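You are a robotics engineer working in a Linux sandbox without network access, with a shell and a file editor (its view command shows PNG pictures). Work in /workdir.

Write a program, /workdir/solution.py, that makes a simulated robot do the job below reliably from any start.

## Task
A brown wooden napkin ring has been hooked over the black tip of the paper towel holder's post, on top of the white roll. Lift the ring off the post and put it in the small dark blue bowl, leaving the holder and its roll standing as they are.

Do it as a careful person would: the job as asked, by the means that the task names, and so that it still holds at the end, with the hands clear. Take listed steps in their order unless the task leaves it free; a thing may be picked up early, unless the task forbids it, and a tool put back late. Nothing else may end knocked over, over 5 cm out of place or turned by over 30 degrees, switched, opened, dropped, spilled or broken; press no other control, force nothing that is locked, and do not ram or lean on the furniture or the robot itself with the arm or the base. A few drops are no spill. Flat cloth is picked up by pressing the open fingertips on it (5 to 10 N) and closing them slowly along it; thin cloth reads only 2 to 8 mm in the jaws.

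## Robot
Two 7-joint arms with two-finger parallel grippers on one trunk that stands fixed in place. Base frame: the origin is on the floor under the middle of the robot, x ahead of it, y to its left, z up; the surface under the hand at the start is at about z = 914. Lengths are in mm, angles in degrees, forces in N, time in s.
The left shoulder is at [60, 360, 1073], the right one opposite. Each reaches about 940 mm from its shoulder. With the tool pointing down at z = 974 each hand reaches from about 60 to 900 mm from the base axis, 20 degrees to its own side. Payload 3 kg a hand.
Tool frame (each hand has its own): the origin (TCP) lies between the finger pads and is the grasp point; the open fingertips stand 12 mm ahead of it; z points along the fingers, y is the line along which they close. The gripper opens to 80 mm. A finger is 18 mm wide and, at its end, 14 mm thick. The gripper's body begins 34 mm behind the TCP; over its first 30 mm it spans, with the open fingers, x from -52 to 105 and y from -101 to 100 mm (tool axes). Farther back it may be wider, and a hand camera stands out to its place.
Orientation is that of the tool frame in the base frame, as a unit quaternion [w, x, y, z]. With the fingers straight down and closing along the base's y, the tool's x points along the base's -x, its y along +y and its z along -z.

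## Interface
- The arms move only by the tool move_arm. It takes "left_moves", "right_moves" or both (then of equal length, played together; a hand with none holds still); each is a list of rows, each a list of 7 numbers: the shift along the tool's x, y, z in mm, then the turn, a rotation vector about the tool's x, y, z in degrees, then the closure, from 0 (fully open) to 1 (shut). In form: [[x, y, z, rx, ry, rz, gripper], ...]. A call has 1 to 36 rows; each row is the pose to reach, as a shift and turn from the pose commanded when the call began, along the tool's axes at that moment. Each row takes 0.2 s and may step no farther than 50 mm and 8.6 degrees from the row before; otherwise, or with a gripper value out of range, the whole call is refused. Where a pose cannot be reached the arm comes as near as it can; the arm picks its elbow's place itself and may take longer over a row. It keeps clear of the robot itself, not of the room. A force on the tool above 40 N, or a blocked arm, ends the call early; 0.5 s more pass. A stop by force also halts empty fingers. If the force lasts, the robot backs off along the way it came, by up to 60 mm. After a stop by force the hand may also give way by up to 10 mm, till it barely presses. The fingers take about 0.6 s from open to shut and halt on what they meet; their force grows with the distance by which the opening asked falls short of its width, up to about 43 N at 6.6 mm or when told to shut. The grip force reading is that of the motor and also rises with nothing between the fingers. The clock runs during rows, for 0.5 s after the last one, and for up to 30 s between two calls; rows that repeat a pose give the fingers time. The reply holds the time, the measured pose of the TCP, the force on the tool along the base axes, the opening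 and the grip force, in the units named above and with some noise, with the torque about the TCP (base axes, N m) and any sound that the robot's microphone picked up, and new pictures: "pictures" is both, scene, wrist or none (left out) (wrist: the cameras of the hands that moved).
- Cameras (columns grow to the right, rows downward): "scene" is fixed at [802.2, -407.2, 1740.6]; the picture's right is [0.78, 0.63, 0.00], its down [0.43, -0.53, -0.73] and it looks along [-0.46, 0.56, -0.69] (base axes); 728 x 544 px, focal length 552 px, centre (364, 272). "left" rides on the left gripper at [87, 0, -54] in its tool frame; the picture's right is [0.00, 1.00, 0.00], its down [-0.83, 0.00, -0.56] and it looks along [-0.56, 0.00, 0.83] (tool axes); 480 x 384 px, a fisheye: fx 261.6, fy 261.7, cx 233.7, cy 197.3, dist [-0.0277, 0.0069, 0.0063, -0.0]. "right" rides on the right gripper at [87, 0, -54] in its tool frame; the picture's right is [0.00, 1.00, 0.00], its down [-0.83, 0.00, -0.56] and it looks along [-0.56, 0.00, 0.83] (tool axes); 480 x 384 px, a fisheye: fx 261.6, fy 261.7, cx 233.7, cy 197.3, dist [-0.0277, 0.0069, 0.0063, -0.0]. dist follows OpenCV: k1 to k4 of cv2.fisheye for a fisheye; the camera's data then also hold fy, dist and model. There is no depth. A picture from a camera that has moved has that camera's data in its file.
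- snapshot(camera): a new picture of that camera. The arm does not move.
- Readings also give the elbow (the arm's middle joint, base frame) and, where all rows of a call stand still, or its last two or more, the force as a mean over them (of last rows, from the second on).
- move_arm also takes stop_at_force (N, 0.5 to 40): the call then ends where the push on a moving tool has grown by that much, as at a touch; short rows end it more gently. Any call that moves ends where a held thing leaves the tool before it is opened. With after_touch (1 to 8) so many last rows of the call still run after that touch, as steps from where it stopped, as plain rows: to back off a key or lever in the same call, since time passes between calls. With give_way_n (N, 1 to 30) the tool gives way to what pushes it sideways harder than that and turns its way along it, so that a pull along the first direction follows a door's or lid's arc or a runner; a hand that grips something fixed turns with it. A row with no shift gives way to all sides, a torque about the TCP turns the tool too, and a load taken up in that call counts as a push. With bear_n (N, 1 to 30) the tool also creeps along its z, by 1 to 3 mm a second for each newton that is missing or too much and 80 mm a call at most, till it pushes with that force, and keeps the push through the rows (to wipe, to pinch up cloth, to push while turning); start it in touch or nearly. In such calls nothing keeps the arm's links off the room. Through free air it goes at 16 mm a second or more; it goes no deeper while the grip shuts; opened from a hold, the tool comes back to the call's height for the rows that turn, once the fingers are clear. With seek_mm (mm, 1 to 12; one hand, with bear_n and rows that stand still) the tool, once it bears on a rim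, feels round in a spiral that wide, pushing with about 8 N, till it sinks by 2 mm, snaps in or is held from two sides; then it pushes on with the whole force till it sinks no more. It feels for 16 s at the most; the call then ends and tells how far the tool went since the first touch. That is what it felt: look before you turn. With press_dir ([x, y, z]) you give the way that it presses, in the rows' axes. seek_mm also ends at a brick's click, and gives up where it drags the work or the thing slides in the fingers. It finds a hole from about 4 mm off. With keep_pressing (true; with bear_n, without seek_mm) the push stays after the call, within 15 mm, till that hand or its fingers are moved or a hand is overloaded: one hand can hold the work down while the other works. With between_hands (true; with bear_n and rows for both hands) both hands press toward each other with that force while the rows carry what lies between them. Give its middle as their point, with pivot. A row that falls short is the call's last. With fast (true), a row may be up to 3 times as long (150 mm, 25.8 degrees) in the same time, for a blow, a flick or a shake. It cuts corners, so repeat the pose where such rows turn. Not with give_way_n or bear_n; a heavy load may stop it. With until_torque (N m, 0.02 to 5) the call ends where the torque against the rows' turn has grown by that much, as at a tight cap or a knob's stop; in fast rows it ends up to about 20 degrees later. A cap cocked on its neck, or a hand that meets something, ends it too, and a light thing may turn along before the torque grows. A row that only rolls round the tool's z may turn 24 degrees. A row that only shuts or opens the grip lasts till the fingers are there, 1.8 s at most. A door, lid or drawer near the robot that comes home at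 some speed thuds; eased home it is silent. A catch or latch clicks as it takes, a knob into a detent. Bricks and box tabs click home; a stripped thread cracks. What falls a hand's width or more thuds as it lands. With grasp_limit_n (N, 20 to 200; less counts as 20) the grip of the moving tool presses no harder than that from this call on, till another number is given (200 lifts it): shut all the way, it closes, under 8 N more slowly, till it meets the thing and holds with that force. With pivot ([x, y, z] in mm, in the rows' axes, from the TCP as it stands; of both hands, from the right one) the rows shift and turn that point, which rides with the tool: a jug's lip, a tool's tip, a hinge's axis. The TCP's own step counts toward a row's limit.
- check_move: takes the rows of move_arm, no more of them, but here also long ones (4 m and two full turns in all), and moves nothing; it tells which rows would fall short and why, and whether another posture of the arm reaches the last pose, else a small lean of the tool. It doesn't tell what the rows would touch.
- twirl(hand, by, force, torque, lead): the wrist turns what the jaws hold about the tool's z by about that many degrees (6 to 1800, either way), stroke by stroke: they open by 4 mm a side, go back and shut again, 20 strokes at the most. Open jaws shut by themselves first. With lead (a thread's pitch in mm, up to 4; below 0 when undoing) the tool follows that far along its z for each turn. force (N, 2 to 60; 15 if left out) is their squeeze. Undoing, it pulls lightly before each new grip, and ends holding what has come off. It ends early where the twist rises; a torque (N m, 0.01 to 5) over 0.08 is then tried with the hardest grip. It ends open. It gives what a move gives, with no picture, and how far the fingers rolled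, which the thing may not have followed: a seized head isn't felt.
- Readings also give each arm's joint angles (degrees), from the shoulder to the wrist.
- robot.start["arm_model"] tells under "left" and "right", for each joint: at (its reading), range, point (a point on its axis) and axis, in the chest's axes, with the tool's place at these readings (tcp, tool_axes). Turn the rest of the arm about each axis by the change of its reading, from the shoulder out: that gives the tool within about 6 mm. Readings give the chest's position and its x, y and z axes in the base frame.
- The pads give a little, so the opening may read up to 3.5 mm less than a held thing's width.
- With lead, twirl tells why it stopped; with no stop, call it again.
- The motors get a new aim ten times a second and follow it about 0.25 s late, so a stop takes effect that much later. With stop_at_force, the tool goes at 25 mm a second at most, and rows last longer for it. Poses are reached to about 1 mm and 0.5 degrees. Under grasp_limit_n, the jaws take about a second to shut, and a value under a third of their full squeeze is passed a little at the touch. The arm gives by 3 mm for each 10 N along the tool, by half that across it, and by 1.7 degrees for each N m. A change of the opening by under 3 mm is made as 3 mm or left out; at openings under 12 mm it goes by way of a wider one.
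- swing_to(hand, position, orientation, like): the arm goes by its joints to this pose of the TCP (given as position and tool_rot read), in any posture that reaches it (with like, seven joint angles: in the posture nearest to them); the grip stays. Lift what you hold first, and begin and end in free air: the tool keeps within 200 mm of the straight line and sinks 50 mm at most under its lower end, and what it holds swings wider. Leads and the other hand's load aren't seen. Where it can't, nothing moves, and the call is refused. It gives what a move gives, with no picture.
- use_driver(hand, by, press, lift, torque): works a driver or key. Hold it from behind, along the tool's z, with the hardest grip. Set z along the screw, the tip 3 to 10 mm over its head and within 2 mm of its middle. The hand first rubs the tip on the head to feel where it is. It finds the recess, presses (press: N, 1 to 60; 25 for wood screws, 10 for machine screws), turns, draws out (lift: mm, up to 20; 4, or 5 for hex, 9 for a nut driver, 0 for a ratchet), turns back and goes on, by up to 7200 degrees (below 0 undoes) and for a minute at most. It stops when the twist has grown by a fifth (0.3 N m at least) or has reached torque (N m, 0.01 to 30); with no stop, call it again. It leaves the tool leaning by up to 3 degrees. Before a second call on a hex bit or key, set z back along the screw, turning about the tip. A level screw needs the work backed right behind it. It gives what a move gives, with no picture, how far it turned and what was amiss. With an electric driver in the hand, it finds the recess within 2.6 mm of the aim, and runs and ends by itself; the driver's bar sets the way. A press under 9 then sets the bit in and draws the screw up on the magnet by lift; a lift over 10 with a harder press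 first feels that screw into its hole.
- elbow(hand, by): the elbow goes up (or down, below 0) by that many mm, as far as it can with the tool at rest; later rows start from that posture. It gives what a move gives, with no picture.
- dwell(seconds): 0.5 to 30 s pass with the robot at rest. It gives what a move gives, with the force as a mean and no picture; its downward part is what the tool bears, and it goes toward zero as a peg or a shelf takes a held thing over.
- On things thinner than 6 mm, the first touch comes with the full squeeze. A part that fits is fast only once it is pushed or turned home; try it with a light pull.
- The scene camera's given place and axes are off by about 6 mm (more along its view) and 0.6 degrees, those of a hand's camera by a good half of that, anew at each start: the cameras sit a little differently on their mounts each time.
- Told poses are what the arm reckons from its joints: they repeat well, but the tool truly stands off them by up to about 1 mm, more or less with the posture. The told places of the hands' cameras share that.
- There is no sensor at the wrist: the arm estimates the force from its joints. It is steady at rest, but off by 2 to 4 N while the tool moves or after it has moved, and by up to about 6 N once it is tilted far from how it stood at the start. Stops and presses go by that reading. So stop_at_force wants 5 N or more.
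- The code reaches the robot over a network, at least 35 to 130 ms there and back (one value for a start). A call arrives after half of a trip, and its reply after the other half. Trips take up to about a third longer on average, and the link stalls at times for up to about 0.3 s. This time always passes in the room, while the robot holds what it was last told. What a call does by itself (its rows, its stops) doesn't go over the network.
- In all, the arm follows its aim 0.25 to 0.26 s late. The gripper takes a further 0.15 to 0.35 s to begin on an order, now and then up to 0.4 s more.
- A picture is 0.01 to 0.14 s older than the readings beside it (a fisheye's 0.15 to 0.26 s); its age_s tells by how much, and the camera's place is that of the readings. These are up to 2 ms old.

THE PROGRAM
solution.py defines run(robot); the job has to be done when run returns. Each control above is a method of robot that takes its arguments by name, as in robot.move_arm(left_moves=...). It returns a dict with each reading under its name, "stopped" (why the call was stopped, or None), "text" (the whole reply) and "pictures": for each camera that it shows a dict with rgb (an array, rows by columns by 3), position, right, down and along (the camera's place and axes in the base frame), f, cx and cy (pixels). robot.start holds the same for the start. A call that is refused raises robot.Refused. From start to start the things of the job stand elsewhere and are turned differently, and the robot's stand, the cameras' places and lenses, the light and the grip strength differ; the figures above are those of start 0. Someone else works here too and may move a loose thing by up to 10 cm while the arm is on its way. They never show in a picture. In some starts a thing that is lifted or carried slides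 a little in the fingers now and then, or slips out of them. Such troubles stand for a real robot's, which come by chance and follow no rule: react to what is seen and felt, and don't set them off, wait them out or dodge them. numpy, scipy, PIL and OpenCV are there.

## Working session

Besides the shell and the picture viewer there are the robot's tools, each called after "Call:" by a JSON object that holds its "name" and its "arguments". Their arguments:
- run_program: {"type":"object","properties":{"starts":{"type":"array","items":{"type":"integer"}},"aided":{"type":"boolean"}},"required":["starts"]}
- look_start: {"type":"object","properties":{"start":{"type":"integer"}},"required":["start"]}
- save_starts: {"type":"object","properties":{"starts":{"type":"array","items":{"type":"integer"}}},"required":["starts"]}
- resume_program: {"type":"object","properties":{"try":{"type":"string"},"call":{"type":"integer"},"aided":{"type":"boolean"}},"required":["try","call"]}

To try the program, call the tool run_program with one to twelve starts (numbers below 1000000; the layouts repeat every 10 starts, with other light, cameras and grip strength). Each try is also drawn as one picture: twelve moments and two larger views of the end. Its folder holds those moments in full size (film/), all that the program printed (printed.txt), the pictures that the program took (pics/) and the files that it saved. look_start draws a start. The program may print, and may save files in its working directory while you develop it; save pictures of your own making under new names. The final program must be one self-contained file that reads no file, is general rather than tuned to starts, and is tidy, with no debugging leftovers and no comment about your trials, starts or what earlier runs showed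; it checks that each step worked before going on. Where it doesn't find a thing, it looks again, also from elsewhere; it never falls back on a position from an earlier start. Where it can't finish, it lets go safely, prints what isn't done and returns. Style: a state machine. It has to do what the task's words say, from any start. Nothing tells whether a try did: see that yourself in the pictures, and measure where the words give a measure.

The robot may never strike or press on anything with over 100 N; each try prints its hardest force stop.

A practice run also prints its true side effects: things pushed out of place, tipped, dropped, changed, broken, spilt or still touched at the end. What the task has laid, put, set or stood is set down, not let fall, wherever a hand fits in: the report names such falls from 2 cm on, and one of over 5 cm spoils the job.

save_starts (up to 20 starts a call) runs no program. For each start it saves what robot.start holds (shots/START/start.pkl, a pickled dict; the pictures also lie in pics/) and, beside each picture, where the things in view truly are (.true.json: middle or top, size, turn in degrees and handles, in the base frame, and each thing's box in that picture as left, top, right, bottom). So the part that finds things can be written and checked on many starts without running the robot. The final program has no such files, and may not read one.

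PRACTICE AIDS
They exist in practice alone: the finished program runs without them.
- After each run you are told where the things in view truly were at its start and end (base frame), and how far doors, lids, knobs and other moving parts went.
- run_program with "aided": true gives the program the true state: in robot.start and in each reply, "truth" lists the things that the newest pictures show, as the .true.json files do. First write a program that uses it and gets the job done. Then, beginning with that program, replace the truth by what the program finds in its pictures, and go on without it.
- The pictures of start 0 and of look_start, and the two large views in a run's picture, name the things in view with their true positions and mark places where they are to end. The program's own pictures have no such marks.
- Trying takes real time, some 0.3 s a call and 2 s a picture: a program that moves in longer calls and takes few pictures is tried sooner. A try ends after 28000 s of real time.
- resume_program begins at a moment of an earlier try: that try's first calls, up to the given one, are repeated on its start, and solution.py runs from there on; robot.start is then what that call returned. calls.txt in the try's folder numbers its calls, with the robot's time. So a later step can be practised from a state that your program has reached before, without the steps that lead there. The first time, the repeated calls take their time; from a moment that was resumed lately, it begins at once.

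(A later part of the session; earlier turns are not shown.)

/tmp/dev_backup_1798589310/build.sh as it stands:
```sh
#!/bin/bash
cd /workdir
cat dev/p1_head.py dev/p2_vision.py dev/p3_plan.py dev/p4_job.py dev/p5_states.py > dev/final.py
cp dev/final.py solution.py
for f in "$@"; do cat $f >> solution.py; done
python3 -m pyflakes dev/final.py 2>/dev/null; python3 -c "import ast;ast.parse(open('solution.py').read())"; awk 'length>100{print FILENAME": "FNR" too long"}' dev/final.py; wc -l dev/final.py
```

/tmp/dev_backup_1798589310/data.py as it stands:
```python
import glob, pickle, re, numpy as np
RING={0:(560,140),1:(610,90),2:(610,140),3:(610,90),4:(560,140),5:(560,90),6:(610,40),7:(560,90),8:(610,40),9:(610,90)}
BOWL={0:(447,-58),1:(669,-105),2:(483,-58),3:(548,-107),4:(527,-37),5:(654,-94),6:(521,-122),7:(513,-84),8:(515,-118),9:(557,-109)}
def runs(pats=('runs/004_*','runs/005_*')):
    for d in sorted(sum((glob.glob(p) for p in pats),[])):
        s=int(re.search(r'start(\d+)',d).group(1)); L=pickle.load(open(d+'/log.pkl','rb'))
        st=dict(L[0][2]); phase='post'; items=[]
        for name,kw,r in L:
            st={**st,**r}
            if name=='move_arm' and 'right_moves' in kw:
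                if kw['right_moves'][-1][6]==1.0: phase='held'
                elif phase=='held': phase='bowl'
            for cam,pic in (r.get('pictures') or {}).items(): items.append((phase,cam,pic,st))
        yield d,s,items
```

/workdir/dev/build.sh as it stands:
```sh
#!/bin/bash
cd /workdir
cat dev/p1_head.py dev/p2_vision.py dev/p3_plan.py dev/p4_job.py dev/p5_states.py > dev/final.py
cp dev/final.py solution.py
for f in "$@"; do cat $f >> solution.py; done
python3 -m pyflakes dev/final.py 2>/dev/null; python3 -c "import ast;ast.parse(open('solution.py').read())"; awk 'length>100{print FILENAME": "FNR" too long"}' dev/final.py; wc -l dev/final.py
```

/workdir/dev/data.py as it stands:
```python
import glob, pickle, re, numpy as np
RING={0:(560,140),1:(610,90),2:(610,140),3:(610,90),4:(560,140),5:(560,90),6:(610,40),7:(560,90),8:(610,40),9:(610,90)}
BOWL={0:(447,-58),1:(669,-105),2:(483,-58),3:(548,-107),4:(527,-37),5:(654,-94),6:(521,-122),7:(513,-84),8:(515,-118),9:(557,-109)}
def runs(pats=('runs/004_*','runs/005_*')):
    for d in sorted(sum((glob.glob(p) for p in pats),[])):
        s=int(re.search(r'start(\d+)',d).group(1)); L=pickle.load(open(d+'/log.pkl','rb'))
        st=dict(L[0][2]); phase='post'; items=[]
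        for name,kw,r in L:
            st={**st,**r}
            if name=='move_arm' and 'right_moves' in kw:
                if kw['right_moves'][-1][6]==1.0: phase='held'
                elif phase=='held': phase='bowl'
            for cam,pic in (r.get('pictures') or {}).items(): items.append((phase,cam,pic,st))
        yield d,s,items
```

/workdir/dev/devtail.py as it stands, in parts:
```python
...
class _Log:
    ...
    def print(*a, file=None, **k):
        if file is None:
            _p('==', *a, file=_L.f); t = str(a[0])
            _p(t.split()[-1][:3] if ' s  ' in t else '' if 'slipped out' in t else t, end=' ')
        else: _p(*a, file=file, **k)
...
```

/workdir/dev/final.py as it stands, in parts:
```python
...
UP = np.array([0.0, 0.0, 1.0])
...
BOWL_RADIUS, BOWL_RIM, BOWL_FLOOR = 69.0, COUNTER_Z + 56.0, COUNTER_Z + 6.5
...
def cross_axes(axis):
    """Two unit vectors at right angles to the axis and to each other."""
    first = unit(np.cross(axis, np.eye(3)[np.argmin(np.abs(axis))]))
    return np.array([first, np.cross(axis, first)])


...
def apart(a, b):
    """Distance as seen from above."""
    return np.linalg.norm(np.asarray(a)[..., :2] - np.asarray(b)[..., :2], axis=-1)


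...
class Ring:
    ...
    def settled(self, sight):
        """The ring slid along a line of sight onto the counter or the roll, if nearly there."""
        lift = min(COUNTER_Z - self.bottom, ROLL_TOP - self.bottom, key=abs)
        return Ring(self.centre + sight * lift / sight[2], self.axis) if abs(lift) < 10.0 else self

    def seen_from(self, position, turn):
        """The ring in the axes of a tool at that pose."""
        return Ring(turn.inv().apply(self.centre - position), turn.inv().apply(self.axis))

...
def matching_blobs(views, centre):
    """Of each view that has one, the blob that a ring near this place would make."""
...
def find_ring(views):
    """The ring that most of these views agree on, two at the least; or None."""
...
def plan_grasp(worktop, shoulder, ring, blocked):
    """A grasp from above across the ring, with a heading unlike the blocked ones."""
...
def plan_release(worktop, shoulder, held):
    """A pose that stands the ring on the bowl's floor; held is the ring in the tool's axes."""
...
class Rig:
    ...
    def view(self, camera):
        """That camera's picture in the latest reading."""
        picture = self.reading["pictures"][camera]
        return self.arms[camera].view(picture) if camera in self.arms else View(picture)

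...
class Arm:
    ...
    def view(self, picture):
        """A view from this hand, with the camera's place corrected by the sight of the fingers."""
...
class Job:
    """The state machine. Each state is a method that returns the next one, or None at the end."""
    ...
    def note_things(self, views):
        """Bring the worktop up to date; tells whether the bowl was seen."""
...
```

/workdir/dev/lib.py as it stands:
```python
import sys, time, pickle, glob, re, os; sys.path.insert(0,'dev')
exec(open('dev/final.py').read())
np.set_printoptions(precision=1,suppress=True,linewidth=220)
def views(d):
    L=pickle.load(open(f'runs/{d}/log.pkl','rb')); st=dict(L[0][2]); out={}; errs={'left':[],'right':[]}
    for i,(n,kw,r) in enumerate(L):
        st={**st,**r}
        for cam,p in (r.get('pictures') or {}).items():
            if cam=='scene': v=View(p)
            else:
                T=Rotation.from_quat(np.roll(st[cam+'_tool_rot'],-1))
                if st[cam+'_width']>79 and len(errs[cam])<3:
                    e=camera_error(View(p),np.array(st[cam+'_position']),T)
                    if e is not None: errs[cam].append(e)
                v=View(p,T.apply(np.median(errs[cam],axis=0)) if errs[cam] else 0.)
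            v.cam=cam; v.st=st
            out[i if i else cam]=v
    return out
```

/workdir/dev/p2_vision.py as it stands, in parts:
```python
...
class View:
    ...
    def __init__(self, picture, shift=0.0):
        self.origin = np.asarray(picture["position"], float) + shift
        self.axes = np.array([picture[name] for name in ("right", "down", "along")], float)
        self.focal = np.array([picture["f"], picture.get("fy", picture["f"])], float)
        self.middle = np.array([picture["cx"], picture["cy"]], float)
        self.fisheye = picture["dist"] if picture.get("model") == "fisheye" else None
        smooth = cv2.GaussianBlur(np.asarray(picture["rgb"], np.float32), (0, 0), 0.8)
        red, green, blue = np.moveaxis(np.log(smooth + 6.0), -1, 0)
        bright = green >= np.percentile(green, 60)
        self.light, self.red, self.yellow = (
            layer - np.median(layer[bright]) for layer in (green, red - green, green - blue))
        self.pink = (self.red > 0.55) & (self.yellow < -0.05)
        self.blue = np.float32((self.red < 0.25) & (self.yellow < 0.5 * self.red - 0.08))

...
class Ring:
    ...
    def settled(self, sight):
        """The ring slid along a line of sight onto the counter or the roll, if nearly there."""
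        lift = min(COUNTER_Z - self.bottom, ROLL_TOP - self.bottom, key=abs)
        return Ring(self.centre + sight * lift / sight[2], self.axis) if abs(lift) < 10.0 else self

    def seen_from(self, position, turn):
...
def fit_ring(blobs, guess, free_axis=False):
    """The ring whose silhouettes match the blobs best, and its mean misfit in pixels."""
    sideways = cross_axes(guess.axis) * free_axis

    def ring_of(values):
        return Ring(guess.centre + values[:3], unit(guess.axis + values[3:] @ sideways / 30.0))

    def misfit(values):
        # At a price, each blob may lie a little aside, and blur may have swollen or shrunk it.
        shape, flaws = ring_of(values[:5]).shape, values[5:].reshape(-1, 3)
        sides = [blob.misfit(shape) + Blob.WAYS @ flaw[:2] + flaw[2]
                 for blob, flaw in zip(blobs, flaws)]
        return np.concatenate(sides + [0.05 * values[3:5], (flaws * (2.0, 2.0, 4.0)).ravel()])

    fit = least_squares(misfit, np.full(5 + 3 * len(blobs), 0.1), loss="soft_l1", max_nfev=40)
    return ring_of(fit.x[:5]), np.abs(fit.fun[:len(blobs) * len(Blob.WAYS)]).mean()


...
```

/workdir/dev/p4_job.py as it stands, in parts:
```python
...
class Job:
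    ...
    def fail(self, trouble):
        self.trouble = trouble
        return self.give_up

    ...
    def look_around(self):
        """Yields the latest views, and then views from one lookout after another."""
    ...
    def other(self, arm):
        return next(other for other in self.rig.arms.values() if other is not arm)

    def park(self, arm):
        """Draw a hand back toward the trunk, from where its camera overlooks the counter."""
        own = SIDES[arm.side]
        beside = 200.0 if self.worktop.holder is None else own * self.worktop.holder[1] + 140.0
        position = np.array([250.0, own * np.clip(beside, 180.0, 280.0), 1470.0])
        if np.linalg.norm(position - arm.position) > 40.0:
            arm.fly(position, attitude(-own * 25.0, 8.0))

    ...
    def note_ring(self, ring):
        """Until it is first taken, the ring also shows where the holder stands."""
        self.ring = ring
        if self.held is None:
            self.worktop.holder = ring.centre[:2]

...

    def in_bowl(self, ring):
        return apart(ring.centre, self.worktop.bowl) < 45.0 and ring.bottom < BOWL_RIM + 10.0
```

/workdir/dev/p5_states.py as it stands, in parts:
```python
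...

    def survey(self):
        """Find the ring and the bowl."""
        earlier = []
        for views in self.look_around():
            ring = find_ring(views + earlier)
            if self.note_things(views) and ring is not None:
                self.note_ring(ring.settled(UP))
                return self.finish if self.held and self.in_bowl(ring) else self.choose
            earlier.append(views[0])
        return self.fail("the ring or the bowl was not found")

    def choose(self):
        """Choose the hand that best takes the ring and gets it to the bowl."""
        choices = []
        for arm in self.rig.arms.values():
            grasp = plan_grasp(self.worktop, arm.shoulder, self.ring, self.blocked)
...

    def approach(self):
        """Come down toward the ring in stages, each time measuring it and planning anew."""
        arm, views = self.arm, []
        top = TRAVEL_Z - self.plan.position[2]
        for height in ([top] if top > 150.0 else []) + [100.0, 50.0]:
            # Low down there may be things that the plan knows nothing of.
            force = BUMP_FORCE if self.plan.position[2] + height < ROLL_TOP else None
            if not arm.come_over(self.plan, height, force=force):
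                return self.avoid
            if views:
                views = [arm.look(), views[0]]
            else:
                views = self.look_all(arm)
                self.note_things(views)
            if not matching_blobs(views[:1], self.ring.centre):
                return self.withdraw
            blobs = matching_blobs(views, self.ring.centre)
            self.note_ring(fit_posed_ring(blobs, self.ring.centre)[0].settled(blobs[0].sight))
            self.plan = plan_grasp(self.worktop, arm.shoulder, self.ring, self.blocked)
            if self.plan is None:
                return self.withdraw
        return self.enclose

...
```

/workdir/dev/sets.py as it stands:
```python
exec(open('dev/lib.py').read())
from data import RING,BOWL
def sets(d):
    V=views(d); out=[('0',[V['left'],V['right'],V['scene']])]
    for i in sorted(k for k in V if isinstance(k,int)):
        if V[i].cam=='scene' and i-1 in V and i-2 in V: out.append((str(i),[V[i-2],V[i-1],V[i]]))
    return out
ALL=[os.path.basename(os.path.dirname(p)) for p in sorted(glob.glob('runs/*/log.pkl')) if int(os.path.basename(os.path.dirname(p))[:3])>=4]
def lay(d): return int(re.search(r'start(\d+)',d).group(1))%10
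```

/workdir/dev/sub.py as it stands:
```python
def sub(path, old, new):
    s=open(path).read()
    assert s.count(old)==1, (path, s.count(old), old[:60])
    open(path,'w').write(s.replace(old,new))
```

Call:
{"name": "save_starts", "arguments": {"starts": [240,241,242,243,244,245,246,247,248,249,250,251,252,253,254,255,256,257,258,259]}}

```text
shots/240: start.pkl, pics/000_scene.true.json, pics/000_right.true.json, pics/000_left.true.json
shots/241: start.pkl, pics/000_scene.true.json, pics/000_right.true.json, pics/000_left.true.json
shots/242: start.pkl, pics/000_scene.true.json, pics/000_right.true.json, pics/000_left.true.json
shots/243: start.pkl, pics/000_scene.true.json, pics/000_right.true.json, pics/000_left.true.json
shots/244: start.pkl, pics/000_scene.true.json, pics/000_right.true.json, pics/000_left.true.json
shots/245: start.pkl, pics/000_scene.true.json, pics/000_right.true.json, pics/000_left.true.json
shots/246: start.pkl, pics/000_scene.true.json, pics/000_right.true.json, pics/000_left.true.json
shots/247: start.pkl, pics/000_scene.true.json, pics/000_right.true.json, pics/000_left.true.json
shots/248: start.pkl, pics/000_scene.true.json, pics/000_right.true.json, pics/000_left.true.json
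shots/249: start.pkl, pics/000_scene.true.json, pics/000_right.true.json, pics/000_left.true.json
shots/250: start.pkl, pics/000_scene.true.json, pics/000_right.true.json, pics/000_left.true.json
shots/251: start.pkl, pics/000_scene.true.json, pics/000_right.true.json, pics/000_left.true.json
shots/252: start.pkl, pics/000_scene.true.json, pics/000_right.true.json, pics/000_left.true.json
shots/253: start.pkl, pics/000_scene.true.json, pics/000_right.true.json, pics/000_left.true.json
shots/254: start.pkl, pics/000_scene.true.json, pics/000_right.true.json, pics/000_left.true.json
shots/255: start.pkl, pics/000_scene.true.json, pics/000_right.true.json, pics/000_left.true.json
shots/256: start.pkl, pics/000_scene.true.json, pics/000_right.true.json, pics/000_left.true.json
shots/257: start.pkl, pics/000_scene.true.json, pics/000_right.true.json, pics/000_left.true.json
shots/258: start.pkl, pics/000_scene.true.json, pics/000_right.true.json, pics/000_left.true.json
shots/259: start.pkl, pics/000_scene.true.json, pics/000_right.true.json, pics/000_left.true.json
```

Call:
{"name": "save_starts", "arguments": {"starts": [260,261,262,263,264,265,266,267,268,269,270,271,272,273,274,275,276,277,278,279]}}

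```text
shots/260: start.pkl, pics/000_scene.true.json, pics/000_right.true.json, pics/000_left.true.json
shots/261: start.pkl, pics/000_scene.true.json, pics/000_right.true.json, pics/000_left.true.json
shots/262: start.pkl, pics/000_scene.true.json, pics/000_right.true.json, pics/000_left.true.json
shots/263: start.pkl, pics/000_scene.true.json, pics/000_right.true.json, pics/000_left.true.json
shots/264: start.pkl, pics/000_scene.true.json, pics/000_right.true.json, pics/000_left.true.json
shots/265: start.pkl, pics/000_scene.true.json, pics/000_right.true.json, pics/000_left.true.json
shots/266: start.pkl, pics/000_scene.true.json, pics/000_right.true.json, pics/000_left.true.json
shots/267: start.pkl, pics/000_scene.true.json, pics/000_right.true.json, pics/000_left.true.json
shots/268: start.pkl, pics/000_scene.true.json, pics/000_right.true.json, pics/000_left.true.json
shots/269: start.pkl, pics/000_scene.true.json, pics/000_right.true.json, pics/000_left.true.json
shots/270: start.pkl, pics/000_scene.true.json, pics/000_right.true.json, pics/000_left.true.json
shots/271: start.pkl, pics/000_scene.true.json, pics/000_right.true.json, pics/000_left.true.json
shots/272: start.pkl, pics/000_scene.true.json, pics/000_right.true.json, pics/000_left.true.json
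shots/273: start.pkl, pics/000_scene.true.json, pics/000_right.true.json, pics/000_left.true.json
shots/274: start.pkl, pics/000_scene.true.json, pics/000_right.true.json, pics/000_left.true.json
shots/275: start.pkl, pics/000_scene.true.json, pics/000_right.true.json, pics/000_left.true.json
shots/276: start.pkl, pics/000_scene.true.json, pics/000_right.true.json, pics/000_left.true.json
shots/277: start.pkl, pics/000_scene.true.json, pics/000_right.true.json, pics/000_left.true.json
shots/278: start.pkl, pics/000_scene.true.json, pics/000_right.true.json, pics/000_left.true.json
shots/279: start.pkl, pics/000_scene.true.json, pics/000_right.true.json, pics/000_left.true.json
```

```bash
cd /workdir; ls shots | wc -l; cat > dev/starts.py <<'E'
exec(open('dev/sets.py').read())
CUP={0:(668,-90),1:(868,-140),2:(735,-90),3:(738,-140),4:(704,-90),5:(789,-140),6:(808,-190),7:(734,-140),8:(680,-148),9:(806,-140)}
def all_starts():
    out=[('s',int(os.path.basename(p)),p+'/start.pkl') for p in sorted(glob.glob('shots/*'))]
    return out+[('r',int(re.search(r'start(\d+)',d).group(1)),f'runs/{d}/log.pkl') for d in ALL]
def load(kind,path):
    x=pickle.load(open(path,'rb')); return x if kind=='s' else x[0][2]
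class Fake:
    class Refused(Exception): pass
    def __init__(s,start): s.start=start
E
cat > dev/t27.py <<'E'
exec(open('dev/starts.py').read())
from multiprocessing import Pool
def e(a,b): return None if a is None else round(float(apart(a,b)),1)
def one(a):
    kind,n,path=a; job=Job(Fake(load(kind,path))); l=n%10; vs=job.views
    ring=find_ring(vs); ok=job.note_things(vs)
    true=np.array([*RING[l],1209.5])
    nb=0 if ring is None else len(matching_blobs(vs,true))
    return (kind,n,None if ring is None else ring.centre-true,None if ring is None else round(ring.tilt),nb,e(job.worktop.bowl,BOWL[l]),e(job.worktop.cup,CUP[l]),[len(a.camera_errors) for a in job.rig.arms.values()])
if __name__=='__main__':
    R=Pool(2).map(one,all_starts())
    print(len(R),'ring none',[r[:2] for r in R if r[2] is None],'bowl none',[r[:2] for r in R if r[5] is None],'cup none',[r[:2] for r in R if r[6] is None], 'no cam err',[r[:2]+(r[7],) for r in R if 0 in r[7]])
    G=[r for r in R if r[2] is not None]; E=np.array([r[2] for r in G])
    print('xy',np.percentile(np.linalg.norm(E[:,:2],axis=1),[50,90,99,100]),'z',np.percentile(E[:,2],[0,1,10,50,90,99,100]))
    print('bowl',np.percentile([r[5] for r in R if r[5] is not None],[50,90,99,100]),'cup',np.percentile([r[6] for r in R if r[6] is not None],[50,90,99,100]))
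    for r in sorted(G,key=lambda r:-np.linalg.norm(r[2]))[:10]: print(r)
    print('tilted',[r[:4] for r in G if r[3]])
E
time OMP_NUM_THREADS=1 python3 dev/t27.py 2>&1 | tail -30
```

```text
100
173 ring none [] bowl none [] cup none [] no cam err [('s', 201, [0, 1]), ('s', 216, [0, 1]), ('s', 221, [0, 1]), ('s', 249, [0, 1]), ('s', 251, [0, 1]), ('s', 266, [0, 1]), ('r', 101, [0, 1]), ('r', 108, [0, 1]), ('r', 101, [0, 1]), ('r', 108, [0, 1]), ('r', 41, [0, 1])]
xy [ 3.7  9.1 14.1 15.3] z [-19.4 -11.1  -6.4   0.9   4.8   8.5   9. ]
bowl [ 3.8  6.5  9.7 12.7] cup [ 5.5 11.9 18.7 22.5]
('s', 212, array([  4.9,  -1.5, -19.4]), 40, 2, 5.4, 6.7, [1, 1])
('s', 266, array([ 13.9,  -6.2, -10.1]), 0, 3, 4.5, 15.8, [0, 1])
('r', 26, array([ 10.8,   8.5, -10.1]), 0, 3, 2.9, 6.7, [1, 1])
('r', 26, array([ 10.8,   8.5, -10.1]), 0, 3, 2.9, 6.7, [1, 1])
('s', 201, array([11.4,  8.4, -7.5]), 0, 3, 6.5, 14.3, [0, 1])
('s', 269, array([12. ,  2.5, -9.5]), 0, 3, 1.8, 13.0, [1, 1])
('s', 206, array([12. , -7.3, -6.6]), 0, 3, 4.5, 20.9, [1, 1])
('s', 12, array([-13. ,  -0.5,   8.3]), 0, 3, 4.8, 14.1, [1, 1])
('r', 12, array([-13. ,  -0.5,   8.3]), 0, 3, 4.8, 14.1, [1, 1])
('s', 211, array([  6.3,   0.2, -13.7]), 0, 2, 3.8, 10.9, [1, 1])
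tilted [('s', 212, array([  4.9,  -1.5, -19.4]), 40)]
real	0m54.843s
user	1m39.548s
sys	0m2.619s
```

```bash
cd /workdir; python3 - <<'E'
exec(open('dev/sub.py').read())
p='dev/p2_vision.py'
sub(p,'''        smooth = cv2.GaussianBlur''','''        self.slack = 0.5 if self.fisheye else 2.0  # pixels by which it cheaply sees things aside
        smooth = cv2.GaussianBlur''')
sub(p,'''    sideways = cross_axes(guess.axis) * free_axis
''','''    sideways = cross_axes(guess.axis) * free_axis
    slack = np.array([(blob.view.slack, blob.view.slack, 0.25) for blob in blobs])
''')
sub(p,"(flaws * (2.0, 2.0, 4.0)).ravel()","(flaws / slack).ravel()")
sub(p,'''        return Ring(self.centre + sight * lift / sight[2], self.axis) if abs(lift) < 10.0 else self
''','''        if not -10.0 < lift < 35.0:
            return self
        return Ring(self.centre + sight * lift / sight[2], self.axis)
''')
E
dev/build.sh; python3 -c "
import pickle;p=pickle.load(open('shots/200/start.pkl','rb'))['pictures']['left'];print(type(p['dist']),p['dist'])"; time OMP_NUM_THREADS=1 python3 dev/t27.py 2>&1 | tail -30
```

```text
1042 dev/final.py
<class 'numpy.ndarray'> [-0.0277  0.0069  0.0063 -0.    ]
multiprocessing.pool.RemoteTraceback: 
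"""
Traceback (most recent call last):
  File "/workdir/dev/t27.py", line 5, in one
    kind,n,path=a; job=Job(Fake(load(kind,path))); l=n%10; vs=job.views
                       ~~~^^^^^^^^^^^^^^^^^^^^^^^
  File "<string>", line 769, in __init__
  File "<string>", line 646, in view
  File "<string>", line 690, in view
  File "<string>", line 98, in __init__
ValueError: The truth value of an array with more than one element is ambiguous. Use a.any() or a.all()
"""

The above exception was the direct cause of the following exception:

Traceback (most recent call last):
  File "/workdir/dev/t27.py", line 11, in <module>
    R=Pool(2).map(one,all_starts())
ValueError: The truth value of an array with more than one element is ambiguous. Use a.any() or a.all()
real	0m0.443s
user	0m0.365s
sys	0m0.097s
```

```bash
cd /workdir; python3 - <<'E'
exec(open('dev/sub.py').read())
p='dev/p2_vision.py'
sub(p,'''        self.slack = 0.5 if self.fisheye else 2.0  # pixels by which it cheaply sees things aside
''','''        self.slack = 2.0 if self.fisheye is None else 0.5  # pixels: the fixed camera aims worse
''')
E
dev/build.sh; time OMP_NUM_THREADS=1 python3 dev/t27.py 2>&1 | tail -30
```

```text
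1042 dev/final.py
173 ring none [] bowl none [] cup none [] no cam err [('s', 201, [0, 1]), ('s', 216, [0, 1]), ('s', 221, [0, 1]), ('s', 249, [0, 1]), ('s', 251, [0, 1]), ('s', 266, [0, 1]), ('r', 101, [0, 1]), ('r', 108, [0, 1]), ('r', 101, [0, 1]), ('r', 108, [0, 1]), ('r', 41, [0, 1])]
xy [ 2.1  5.1 10.4 15.4] z [-11.1 -10.   -2.7   1.4   4.    7.8   8.6]
bowl [ 3.8  6.5  9.7 12.7] cup [ 5.5 11.9 18.7 22.5]
('s', 211, array([ 15.4,   0.3, -11.1]), 0, 2, 3.8, 10.9, [1, 1])
('s', 216, array([  9.3,   1.1, -10.2]), 0, 3, 7.7, 3.3, [0, 1])
('s', 12, array([-10.4,  -0.3,   7.8]), 0, 3, 4.8, 14.1, [1, 1])
('r', 12, array([-10.4,  -0.3,   7.8]), 0, 3, 4.8, 14.1, [1, 1])
('s', 212, array([ 8. , -2.1, -9.9]), 38, 2, 5.4, 6.7, [1, 1])
('r', 42, array([-6.2,  2.4,  8.6]), 0, 2, 0.7, 10.0, [1, 1])
('s', 226, array([-7.9,  0.8,  7.1]), 0, 3, 4.3, 5.9, [1, 1])
('s', 249, array([ 8.3, -1.3, -6.1]), 0, 2, 1.5, 11.7, [0, 1])
('r', 46, array([-5.6, -2.3,  7.2]), 0, 3, 5.5, 2.9, [1, 1])
('r', 106, array([-5.9, -0.2,  6.1]), 0, 3, 3.0, 8.3, [1, 1])
tilted [('s', 212, array([ 8. , -2.1, -9.9]), 38)]
real	0m50.751s
user	1m33.271s
sys	0m1.766s
```

```bash
cd /workdir; python3 - <<'E'
exec(open('dev/sub.py').read())
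p='dev/p5_states.py'
s=open(p).read()
a=s.index('    def survey(self):'); b=s.index('    def approach(self):')
s=s[:a]+'''    def survey(self):
        """Look until the ring is seen in the bowl, or until there is a way to get it there."""
        earlier = []
        for views in self.look_around():
            ring = find_ring(views + earlier)
            earlier.append(views[0])
            if self.note_things(views) and ring is not None:
                self.note_ring(ring.settled(UP))
                if self.delivered:
                    return self.finish
                if self.choose_hand():
                    return self.approach
        return self.fail("the ring or the bowl was not found where a hand can get at it")

'''+s[b:]
open(p,'w').write(s)
sub(p,'''        arm, views = self.arm, []
        top =''','''        arm, views = self.arm, []
        self.park(self.other(arm))
        top =''')
sub(p,'''            if self.plan is None:
                return self.withdraw
        return self.enclose''','''            if self.plan is None or self.delivered:
                return self.withdraw
        return self.enclose''')
p='dev/p4_job.py'
sub(p,'''    def in_bowl(self, ring):
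        return apart(ring.centre, self.worktop.bowl) < 45.0 and ring.bottom < BOWL_RIM + 10.0
''','''    # Judging

    def in_bowl(self, ring):
        return apart(ring.centre, self.worktop.bowl) < 45.0 and ring.bottom < BOWL_RIM + 10.0

    @property
    def delivered(self):
        return self.held is not None and self.in_bowl(self.ring)

    def choose_hand(self):
        """Choose the hand that best takes the ring to the bowl; tells whether there is one."""
        choices = []
        for arm in self.rig.arms.values():
            grasp = plan_grasp(self.worktop, arm.shoulder, self.ring, self.blocked)
            release = grasp and plan_release(
                self.worktop, arm.shoulder, self.ring.seen_from(grasp.position, grasp.turn))
            if release:
                # The nearer arm has more ways into a bowl that has been moved meanwhile.
                cost = grasp.cost + release.cost + 0.2 * apart(arm.shoulder, self.worktop.bowl)
                choices.append((cost, arm, grasp))
        if choices:
            _, self.arm, self.plan = min(choices, key=lambda choice: choice[0])
        return bool(choices)
''')
E
dev/build.sh; cat > dev/t28.py <<'E'
exec(open('dev/starts.py').read())
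from multiprocessing import Pool
def one(a):
    kind,n,path=a; job=Job(Fake(load(kind,path)))
    job.look_around=lambda: iter([job.views])
    t=time.process_time(); st=job.survey(); t=time.process_time()-t
    return n,st.__name__,job.arm and job.arm.side,job.ring.centre-np.array([*RING[n%10],1209.5]),job.plan and round(job.plan.cost),t
if __name__=='__main__':
    R=Pool(2).map(one,all_starts())
    print(Counter((r[0]%10,r[1],r[2]) for r in R)); print('time',np.percentile([r[-1] for r in R],[50,100]))
    for r in sorted(R,key=lambda r:-np.linalg.norm(r[3]))[:5]: print(r)
    for r in sorted(R,key=lambda r:-(r[4] or 0))[:5]: print(r)
E
time OMP_NUM_THREADS=1 python3 dev/t28.py 2>&1 | tail -30
```

```text
1050 dev/final.py
Counter({(3, 'approach', 'right'): 19, (0, 'approach', 'right'): 18, (1, 'approach', 'right'): 18, (2, 'approach', 'right'): 18, (4, 'approach', 'right'): 17, (5, 'approach', 'right'): 17, (6, 'approach', 'right'): 17, (7, 'approach', 'right'): 16, (8, 'approach', 'right'): 16, (9, 'approach', 'right'): 16, (2, 'approach', 'left'): 1})
time [1.  2.7]
(211, 'approach', 'right', array([15.4,  0.3,  0. ]), 7, 0.815650126)
(212, 'approach', 'left', array([ 8. , -2.1, 11.9]), 3, 0.8237337339999997)
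(12, 'approach', 'right', array([-10.4,  -0.3,   0. ]), 8, 0.8679118499999996)
(12, 'approach', 'right', array([-10.4,  -0.3,   0. ]), 8, 0.9281929750000018)
(216, 'approach', 'right', array([9.3, 1.1, 0. ]), 3, 1.2225452430000008)
(2, 'approach', 'right', array([-2.5,  0. ,  0. ]), 11, 1.0949564219999992)
(202, 'approach', 'right', array([0.2, 0.1, 0. ]), 11, 1.1759664249999986)
(222, 'approach', 'right', array([-1.4, -0.8,  0. ]), 11, 2.3708845519999997)
(232, 'approach', 'right', array([-1.4,  1.5,  0. ]), 11, 1.2074900500000005)
(242, 'approach', 'right', array([ 0.6, -1.6,  0. ]), 11, 1.2011236399999987)
real	1m58.621s
user	3m46.260s
sys	0m2.398s
```

```bash
cd /workdir; dev/build.sh dev/devtail.py
```

```text
1050 dev/final.py
```

Call:
{"name": "run_program", "arguments": {"starts": [211,212,216,266,201,269,206,249,226,251,26,13]}}

```text
start 211: the program ran to its end; ended at 38 s after 32 calls; force stops 0; side effects: none; picture: runs/017_start211/film.png
truly, at the start (base frame, mm): napkin ring middle [610.0, 90.0, 1209.0], turned -90.0 degrees; dark blue bowl middle [669.0, -105.0, 942.0], turned -24.0 degrees
truly, at the end (base frame, mm): napkin ring middle [663.0, -108.0, 933.0], turned -108.0 degrees; dark blue bowl middle [669.0, -105.0, 942.0], turned -24.0 degrees; pink straw cup lid middle [868.0, -140.0, 1135.0], turned -90.0 degrees; paper towel roll middle [610.0, 90.0, 1059.0], turned -90.0 degrees; pink straw cup middle [868.0, -140.0, 1009.0], turned -90.0 degrees; bottle of dish soap cap middle [990.0, -120.0, 1149.0], turned -90.0 degrees; paper towel holder middle [610.0, 90.0, 1064.0], turned -90.0 degrees; bottle of dish soap middle [990.0, -120.0, 1028.0], turned -90.0 degrees; steel mixing bowl middle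 [695.0, -397.0, 976.0], turned -90.0 degrees
truly, parts that move: kitchen sink tap spout turns from 0 (shut) to 60 (open) degrees: 0 at the start, 0 to 0 on the way, 0 at the end; kitchen sink hot tap turns from 0 (shut) to 85 (open) degrees: 0 at the start, 0 to 0 on the way, 0 at the end; cutlery top drawer slides from 0 (shut) to 380 (open) mm: 0 at the start, 0 to 0 on the way, 0 at the end
sur app enc clo lif car low tou rel wit sur fin Done: the ring lies in the bowl.

start 212: the program ran to its end; ended at 45 s after 32 calls; force stops 0; side effects: none; picture: runs/017_start212/film.png
truly, at the start (base frame, mm): napkin ring middle [610.0, 140.0, 1209.0], turned -90.0 degrees; dark blue bowl middle [483.0, -58.0, 942.0], turned 91.0 degrees
truly, at the end (base frame, mm): napkin ring middle [476.0, -57.0, 933.0], turned -113.0 degrees; dark blue bowl middle [483.0, -58.0, 942.0], turned 91.0 degrees; pink straw cup lid middle [735.0, -90.0, 1135.0], turned -90.0 degrees; paper towel roll middle [610.0, 140.0, 1059.0], turned -90.0 degrees; pink straw cup middle [735.0, -90.0, 1009.0], turned -90.0 degrees; paper towel holder middle [610.0, 140.0, 1064.0], turned -90.0 degrees
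sur app enc clo lif car low tou rel wit sur fin Done: the ring lies in the bowl.

start 216: the program ran to its end; ended at 36 s after 31 calls; force stops 0; side effects: none; picture: runs/017_start216/film.png
truly, at the start (base frame, mm): napkin ring middle [610.0, 40.0, 1209.0], turned -90.0 degrees; dark blue bowl middle [521.0, -122.0, 942.0], turned -101.0 degrees
truly, at the end (base frame, mm): napkin ring middle [514.0, -123.0, 933.0], turned -98.0 degrees; dark blue bowl middle [521.0, -122.0, 942.0], turned -101.0 degrees; paper towel roll middle [610.0, 40.0, 1059.0], turned -90.0 degrees; pink straw cup lid middle [808.0, -190.0, 1135.0], turned -90.0 degrees; paper towel holder middle [610.0, 40.0, 1064.0], turned -90.0 degrees; pink straw cup middle [808.0, -190.0, 1009.0], turned -90.0 degrees
truly, parts that move: cutlery top drawer slides from 0 (shut) to 380 (open) mm: 0 at the start, 0 to 0 on the way, 0 at the end
sur app enc clo lif car low tou rel wit sur fin Done: the ring lies in the bowl.

start 266: the program ran to its end; ended at 37 s after 31 calls; force stops 0; side effects: none; picture: runs/017_start266/film.png
truly, at the start (base frame, mm): napkin ring middle [610.0, 40.0, 1209.0], turned -90.0 degrees; dark blue bowl middle [521.0, -122.0, 942.0], turned -101.0 degrees; paper towel roll middle [610.0, 40.0, 1059.0], turned -90.0 degrees
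truly, at the end (base frame, mm): napkin ring middle [517.0, -123.0, 933.0], turned -101.0 degrees; dark blue bowl middle [521.0, -122.0, 942.0], turned -101.0 degrees; paper towel roll middle [610.0, 40.0, 1059.0], turned -90.0 degrees; pink straw cup lid middle [808.0, -190.0, 1135.0], turned -90.0 degrees; paper towel holder middle [610.0, 40.0, 1064.0], turned -90.0 degrees; pink straw cup middle [808.0, -190.0, 1009.0], turned -90.0 degrees
truly, parts that move: cutlery top drawer slides from 0 (shut) to 380 (open) mm: 0 at the start, 0 to 0 on the way, 0 at the end
sur app enc clo lif car low tou rel wit sur fin Done: the ring lies in the bowl.

start 201: the program ran to its end; ended at 36 s after 32 calls; force stops 0; side effects: none; picture: runs/017_start201/film.png
truly, at the start (base frame, mm): napkin ring middle [610.0, 90.0, 1209.0], turned -90.0 degrees; dark blue bowl middle [669.0, -105.0, 942.0], turned -24.0 degrees; paper towel roll middle [610.0, 90.0, 1059.0], turned -90.0 degrees
truly, at the end (base frame, mm): napkin ring middle [662.0, -106.0, 933.0], turned -107.0 degrees; dark blue bowl middle [669.0, -105.0, 942.0], turned -24.0 degrees; pink straw cup lid middle [868.0, -140.0, 1135.0], turned -90.0 degrees; paper towel roll middle [610.0, 90.0, 1059.0], turned -90.0 degrees; pink straw cup middle [868.0, -140.0, 1009.0], turned -90.0 degrees; bottle of dish soap cap middle [990.0, -120.0, 1149.0], turned -90.0 degrees; paper towel holder middle [610.0, 90.0, 1064.0], turned -90.0 degrees; bottle of dish soap middle [990.0, -120.0, 1028.0], turned -90.0 degrees; steel mixing bowl middle [695.0, -397.0, 976.0], turned -90.0 degrees
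truly, parts that move: kitchen sink hot tap turns from 0 (shut) to 85 (open) degrees: 0 at the start, 0 to 0 on the way, 0 at the end; cutlery top drawer slides from 0 (shut) to 380 (open) mm: 0 at the start, 0 to 0 on the way, 0 at the end
sur app enc clo lif car low tou rel wit sur fin Done: the ring lies in the bowl.

start 269: the program ran to its end; ended at 35 s after 32 calls; force stops 0; side effects: none; picture: runs/017_start269/film.png
truly, at the start (base frame, mm): napkin ring middle [610.0, 90.0, 1209.0], turned -90.0 degrees; dark blue bowl middle [557.0, -109.0, 942.0], turned -178.0 degrees; paper towel roll middle [610.0, 90.0, 1059.0], turned -90.0 degrees
truly, at the end (base frame, mm): napkin ring middle [553.0, -114.0, 933.0], turned -102.0 degrees; dark blue bowl middle [557.0, -109.0, 942.0], turned -178.0 degrees; paper towel roll middle [610.0, 90.0, 1059.0], turned -90.0 degrees; pink straw cup lid middle [806.0, -140.0, 1135.0], turned -90.0 degrees; pink straw cup middle [806.0, -140.0, 1009.0], turned -90.0 degrees; paper towel holder middle [610.0, 90.0, 1064.0], turned -90.0 degrees
sur app enc clo lif car low tou rel wit sur fin Done: the ring lies in the bowl.

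start 206: the program ran to its end; ended at 40 s after 31 calls; force stops 0; side effects: none; picture: runs/017_start206/film.png
truly, at the start (base frame, mm): napkin ring middle [610.0, 40.0, 1209.0], turned -90.0 degrees; dark blue bowl middle [521.0, -122.0, 942.0], turned -101.0 degrees; paper towel roll middle [610.0, 40.0, 1059.0], turned -90.0 degrees
truly, at the end (base frame, mm): napkin ring middle [518.0, -124.0, 933.0], turned -99.0 degrees; dark blue bowl middle [521.0, -122.0, 942.0], turned -101.0 degrees; paper towel roll middle [610.0, 40.0, 1059.0], turned -90.0 degrees; pink straw cup lid middle [808.0, -190.0, 1135.0], turned -90.0 degrees; paper towel holder middle [610.0, 40.0, 1064.0], turned -90.0 degrees; pink straw cup middle [808.0, -190.0, 1009.0], turned -90.0 degrees
truly, parts that move: cutlery top drawer slides from 0 (shut) to 380 (open) mm: 0 at the start, 0 to 0 on the way, 0 at the end
sur app enc clo lif car low tou rel wit sur fin Done: the ring lies in the bowl.

start 249: the program ran to its end; ended at 35 s after 31 calls; force stops 0; side effects: none; picture: runs/017_start249/film.png
truly, at the start (base frame, mm): napkin ring middle [610.0, 90.0, 1209.0], turned -90.0 degrees; dark blue bowl middle [557.0, -109.0, 942.0], turned -178.0 degrees
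truly, at the end (base frame, mm): napkin ring middle [552.0, -110.0, 933.0], turned -102.0 degrees; dark blue bowl middle [557.0, -109.0, 942.0], turned -178.0 degrees; pink straw cup lid middle [806.0, -140.0, 1135.0], turned -90.0 degrees; paper towel roll middle [610.0, 90.0, 1059.0], turned -90.0 degrees; pink straw cup middle [806.0, -140.0, 1009.0], turned -90.0 degrees; paper towel holder middle [610.0, 90.0, 1064.0], turned -90.0 degrees
sur app enc clo lif car low tou rel wit sur fin Done: the ring lies in the bowl.

start 226: the program ran to its end; ended at 36 s after 31 calls; force stops 0; side effects: none; picture: runs/017_start226/film.png
truly, at the start (base frame, mm): napkin ring middle [610.0, 40.0, 1209.0], turned -90.0 degrees; dark blue bowl middle [521.0, -122.0, 942.0], turned -101.0 degrees; paper towel roll middle [610.0, 40.0, 1059.0], turned -90.0 degrees
truly, at the end (base frame, mm): napkin ring middle [517.0, -125.0, 933.0], turned -95.0 degrees; dark blue bowl middle [521.0, -122.0, 942.0], turned -101.0 degrees; paper towel roll middle [610.0, 40.0, 1059.0], turned -90.0 degrees; pink straw cup lid middle [808.0, -190.0, 1135.0], turned -90.0 degrees; paper towel holder middle [610.0, 40.0, 1064.0], turned -90.0 degrees; pink straw cup middle [808.0, -190.0, 1009.0], turned -90.0 degrees
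truly, parts that move: cutlery top drawer slides from 0 (shut) to 380 (open) mm: 0 at the start, 0 to 0 on the way, 0 at the end
sur app enc clo lif car low tou rel wit sur fin Done: the ring lies in the bowl.

start 251: the program ran to its end; ended at 36 s after 31 calls; force stops 0; side effects: none; picture: runs/017_start251/film.png
truly, at the start (base frame, mm): napkin ring middle [610.0, 90.0, 1209.0], turned -90.0 degrees; dark blue bowl middle [669.0, -105.0, 942.0], turned -24.0 degrees; paper towel roll middle [610.0, 90.0, 1059.0], turned -90.0 degrees
truly, at the end (base frame, mm): napkin ring middle [663.0, -108.0, 933.0], turned -103.0 degrees; dark blue bowl middle [669.0, -105.0, 942.0], turned -24.0 degrees; pink straw cup lid middle [868.0, -140.0, 1135.0], turned -90.0 degrees; paper towel roll middle [610.0, 90.0, 1059.0], turned -90.0 degrees; pink straw cup middle [868.0, -140.0, 1009.0], turned -90.0 degrees; bottle of dish soap cap middle [990.0, -120.0, 1149.0], turned -90.0 degrees; paper towel holder middle [610.0, 90.0, 1064.0], turned -90.0 degrees; bottle of dish soap middle [990.0, -120.0, 1028.0], turned -90.0 degrees; steel mixing bowl middle [695.0, -397.0, 976.0], turned -90.0 degrees
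truly, parts that move: kitchen sink hot tap turns from 0 (shut) to 85 (open) degrees: 0 at the start, 0 to 0 on the way, 0 at the end; cutlery top drawer slides from 0 (shut) to 380 (open) mm: 0 at the start, 0 to 0 on the way, 0 at the end
sur app enc clo lif car low tou rel wit sur fin Done: the ring lies in the bowl.

start 26: the program ran to its end; ended at 37 s after 32 calls; force stops 0; side effects: none; picture: runs/017_start26/film.png
truly, at the start (base frame, mm): napkin ring middle [610.0, 40.0, 1209.0], turned -90.0 degrees; dark blue bowl middle [521.0, -122.0, 942.0], turned -101.0 degrees; paper towel roll middle [610.0, 40.0, 1059.0], turned -90.0 degrees
truly, at the end (base frame, mm): napkin ring middle [515.0, -124.0, 933.0], turned -99.0 degrees; dark blue bowl middle [521.0, -122.0, 942.0], turned -101.0 degrees; paper towel roll middle [610.0, 40.0, 1059.0], turned -90.0 degrees; pink straw cup lid middle [808.0, -190.0, 1135.0], turned -90.0 degrees; paper towel holder middle [610.0, 40.0, 1064.0], turned -90.0 degrees; pink straw cup middle [808.0, -190.0, 1009.0], turned -90.0 degrees
truly, parts that move: cutlery top drawer slides from 0 (shut) to 380 (open) mm: 0 at the start, 0 to 0 on the way, 0 at the end
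sur app enc clo lif car low tou rel wit sur fin Done: the ring lies in the bowl.

start 13: the program ran to its end; ended at 36 s after 32 calls; force stops 0; side effects: none; picture: runs/017_start13/film.png
truly, at the start (base frame, mm): napkin ring middle [610.0, 90.0, 1209.0], turned -90.0 degrees; dark blue bowl middle [548.0, -107.0, 942.0], turned 53.0 degrees; paper towel roll middle [610.0, 90.0, 1059.0], turned -90.0 degrees; pink straw cup lid middle [738.0, -140.0, 1135.0], turned -90.0 degrees
truly, at the end (base frame, mm): napkin ring middle [544.0, -112.0, 933.0], turned -95.0 degrees; dark blue bowl middle [548.0, -107.0, 942.0], turned 53.0 degrees; pink straw cup lid middle [738.0, -140.0, 1135.0], turned -90.0 degrees; paper towel roll middle [610.0, 90.0, 1059.0], turned -90.0 degrees; pink straw cup middle [738.0, -140.0, 1009.0], turned -90.0 degrees; paper towel holder middle [610.0, 90.0, 1064.0], turned -90.0 degrees
sur app enc clo lif car low tou rel wit sur fin Done: the ring lies in the bowl.
```

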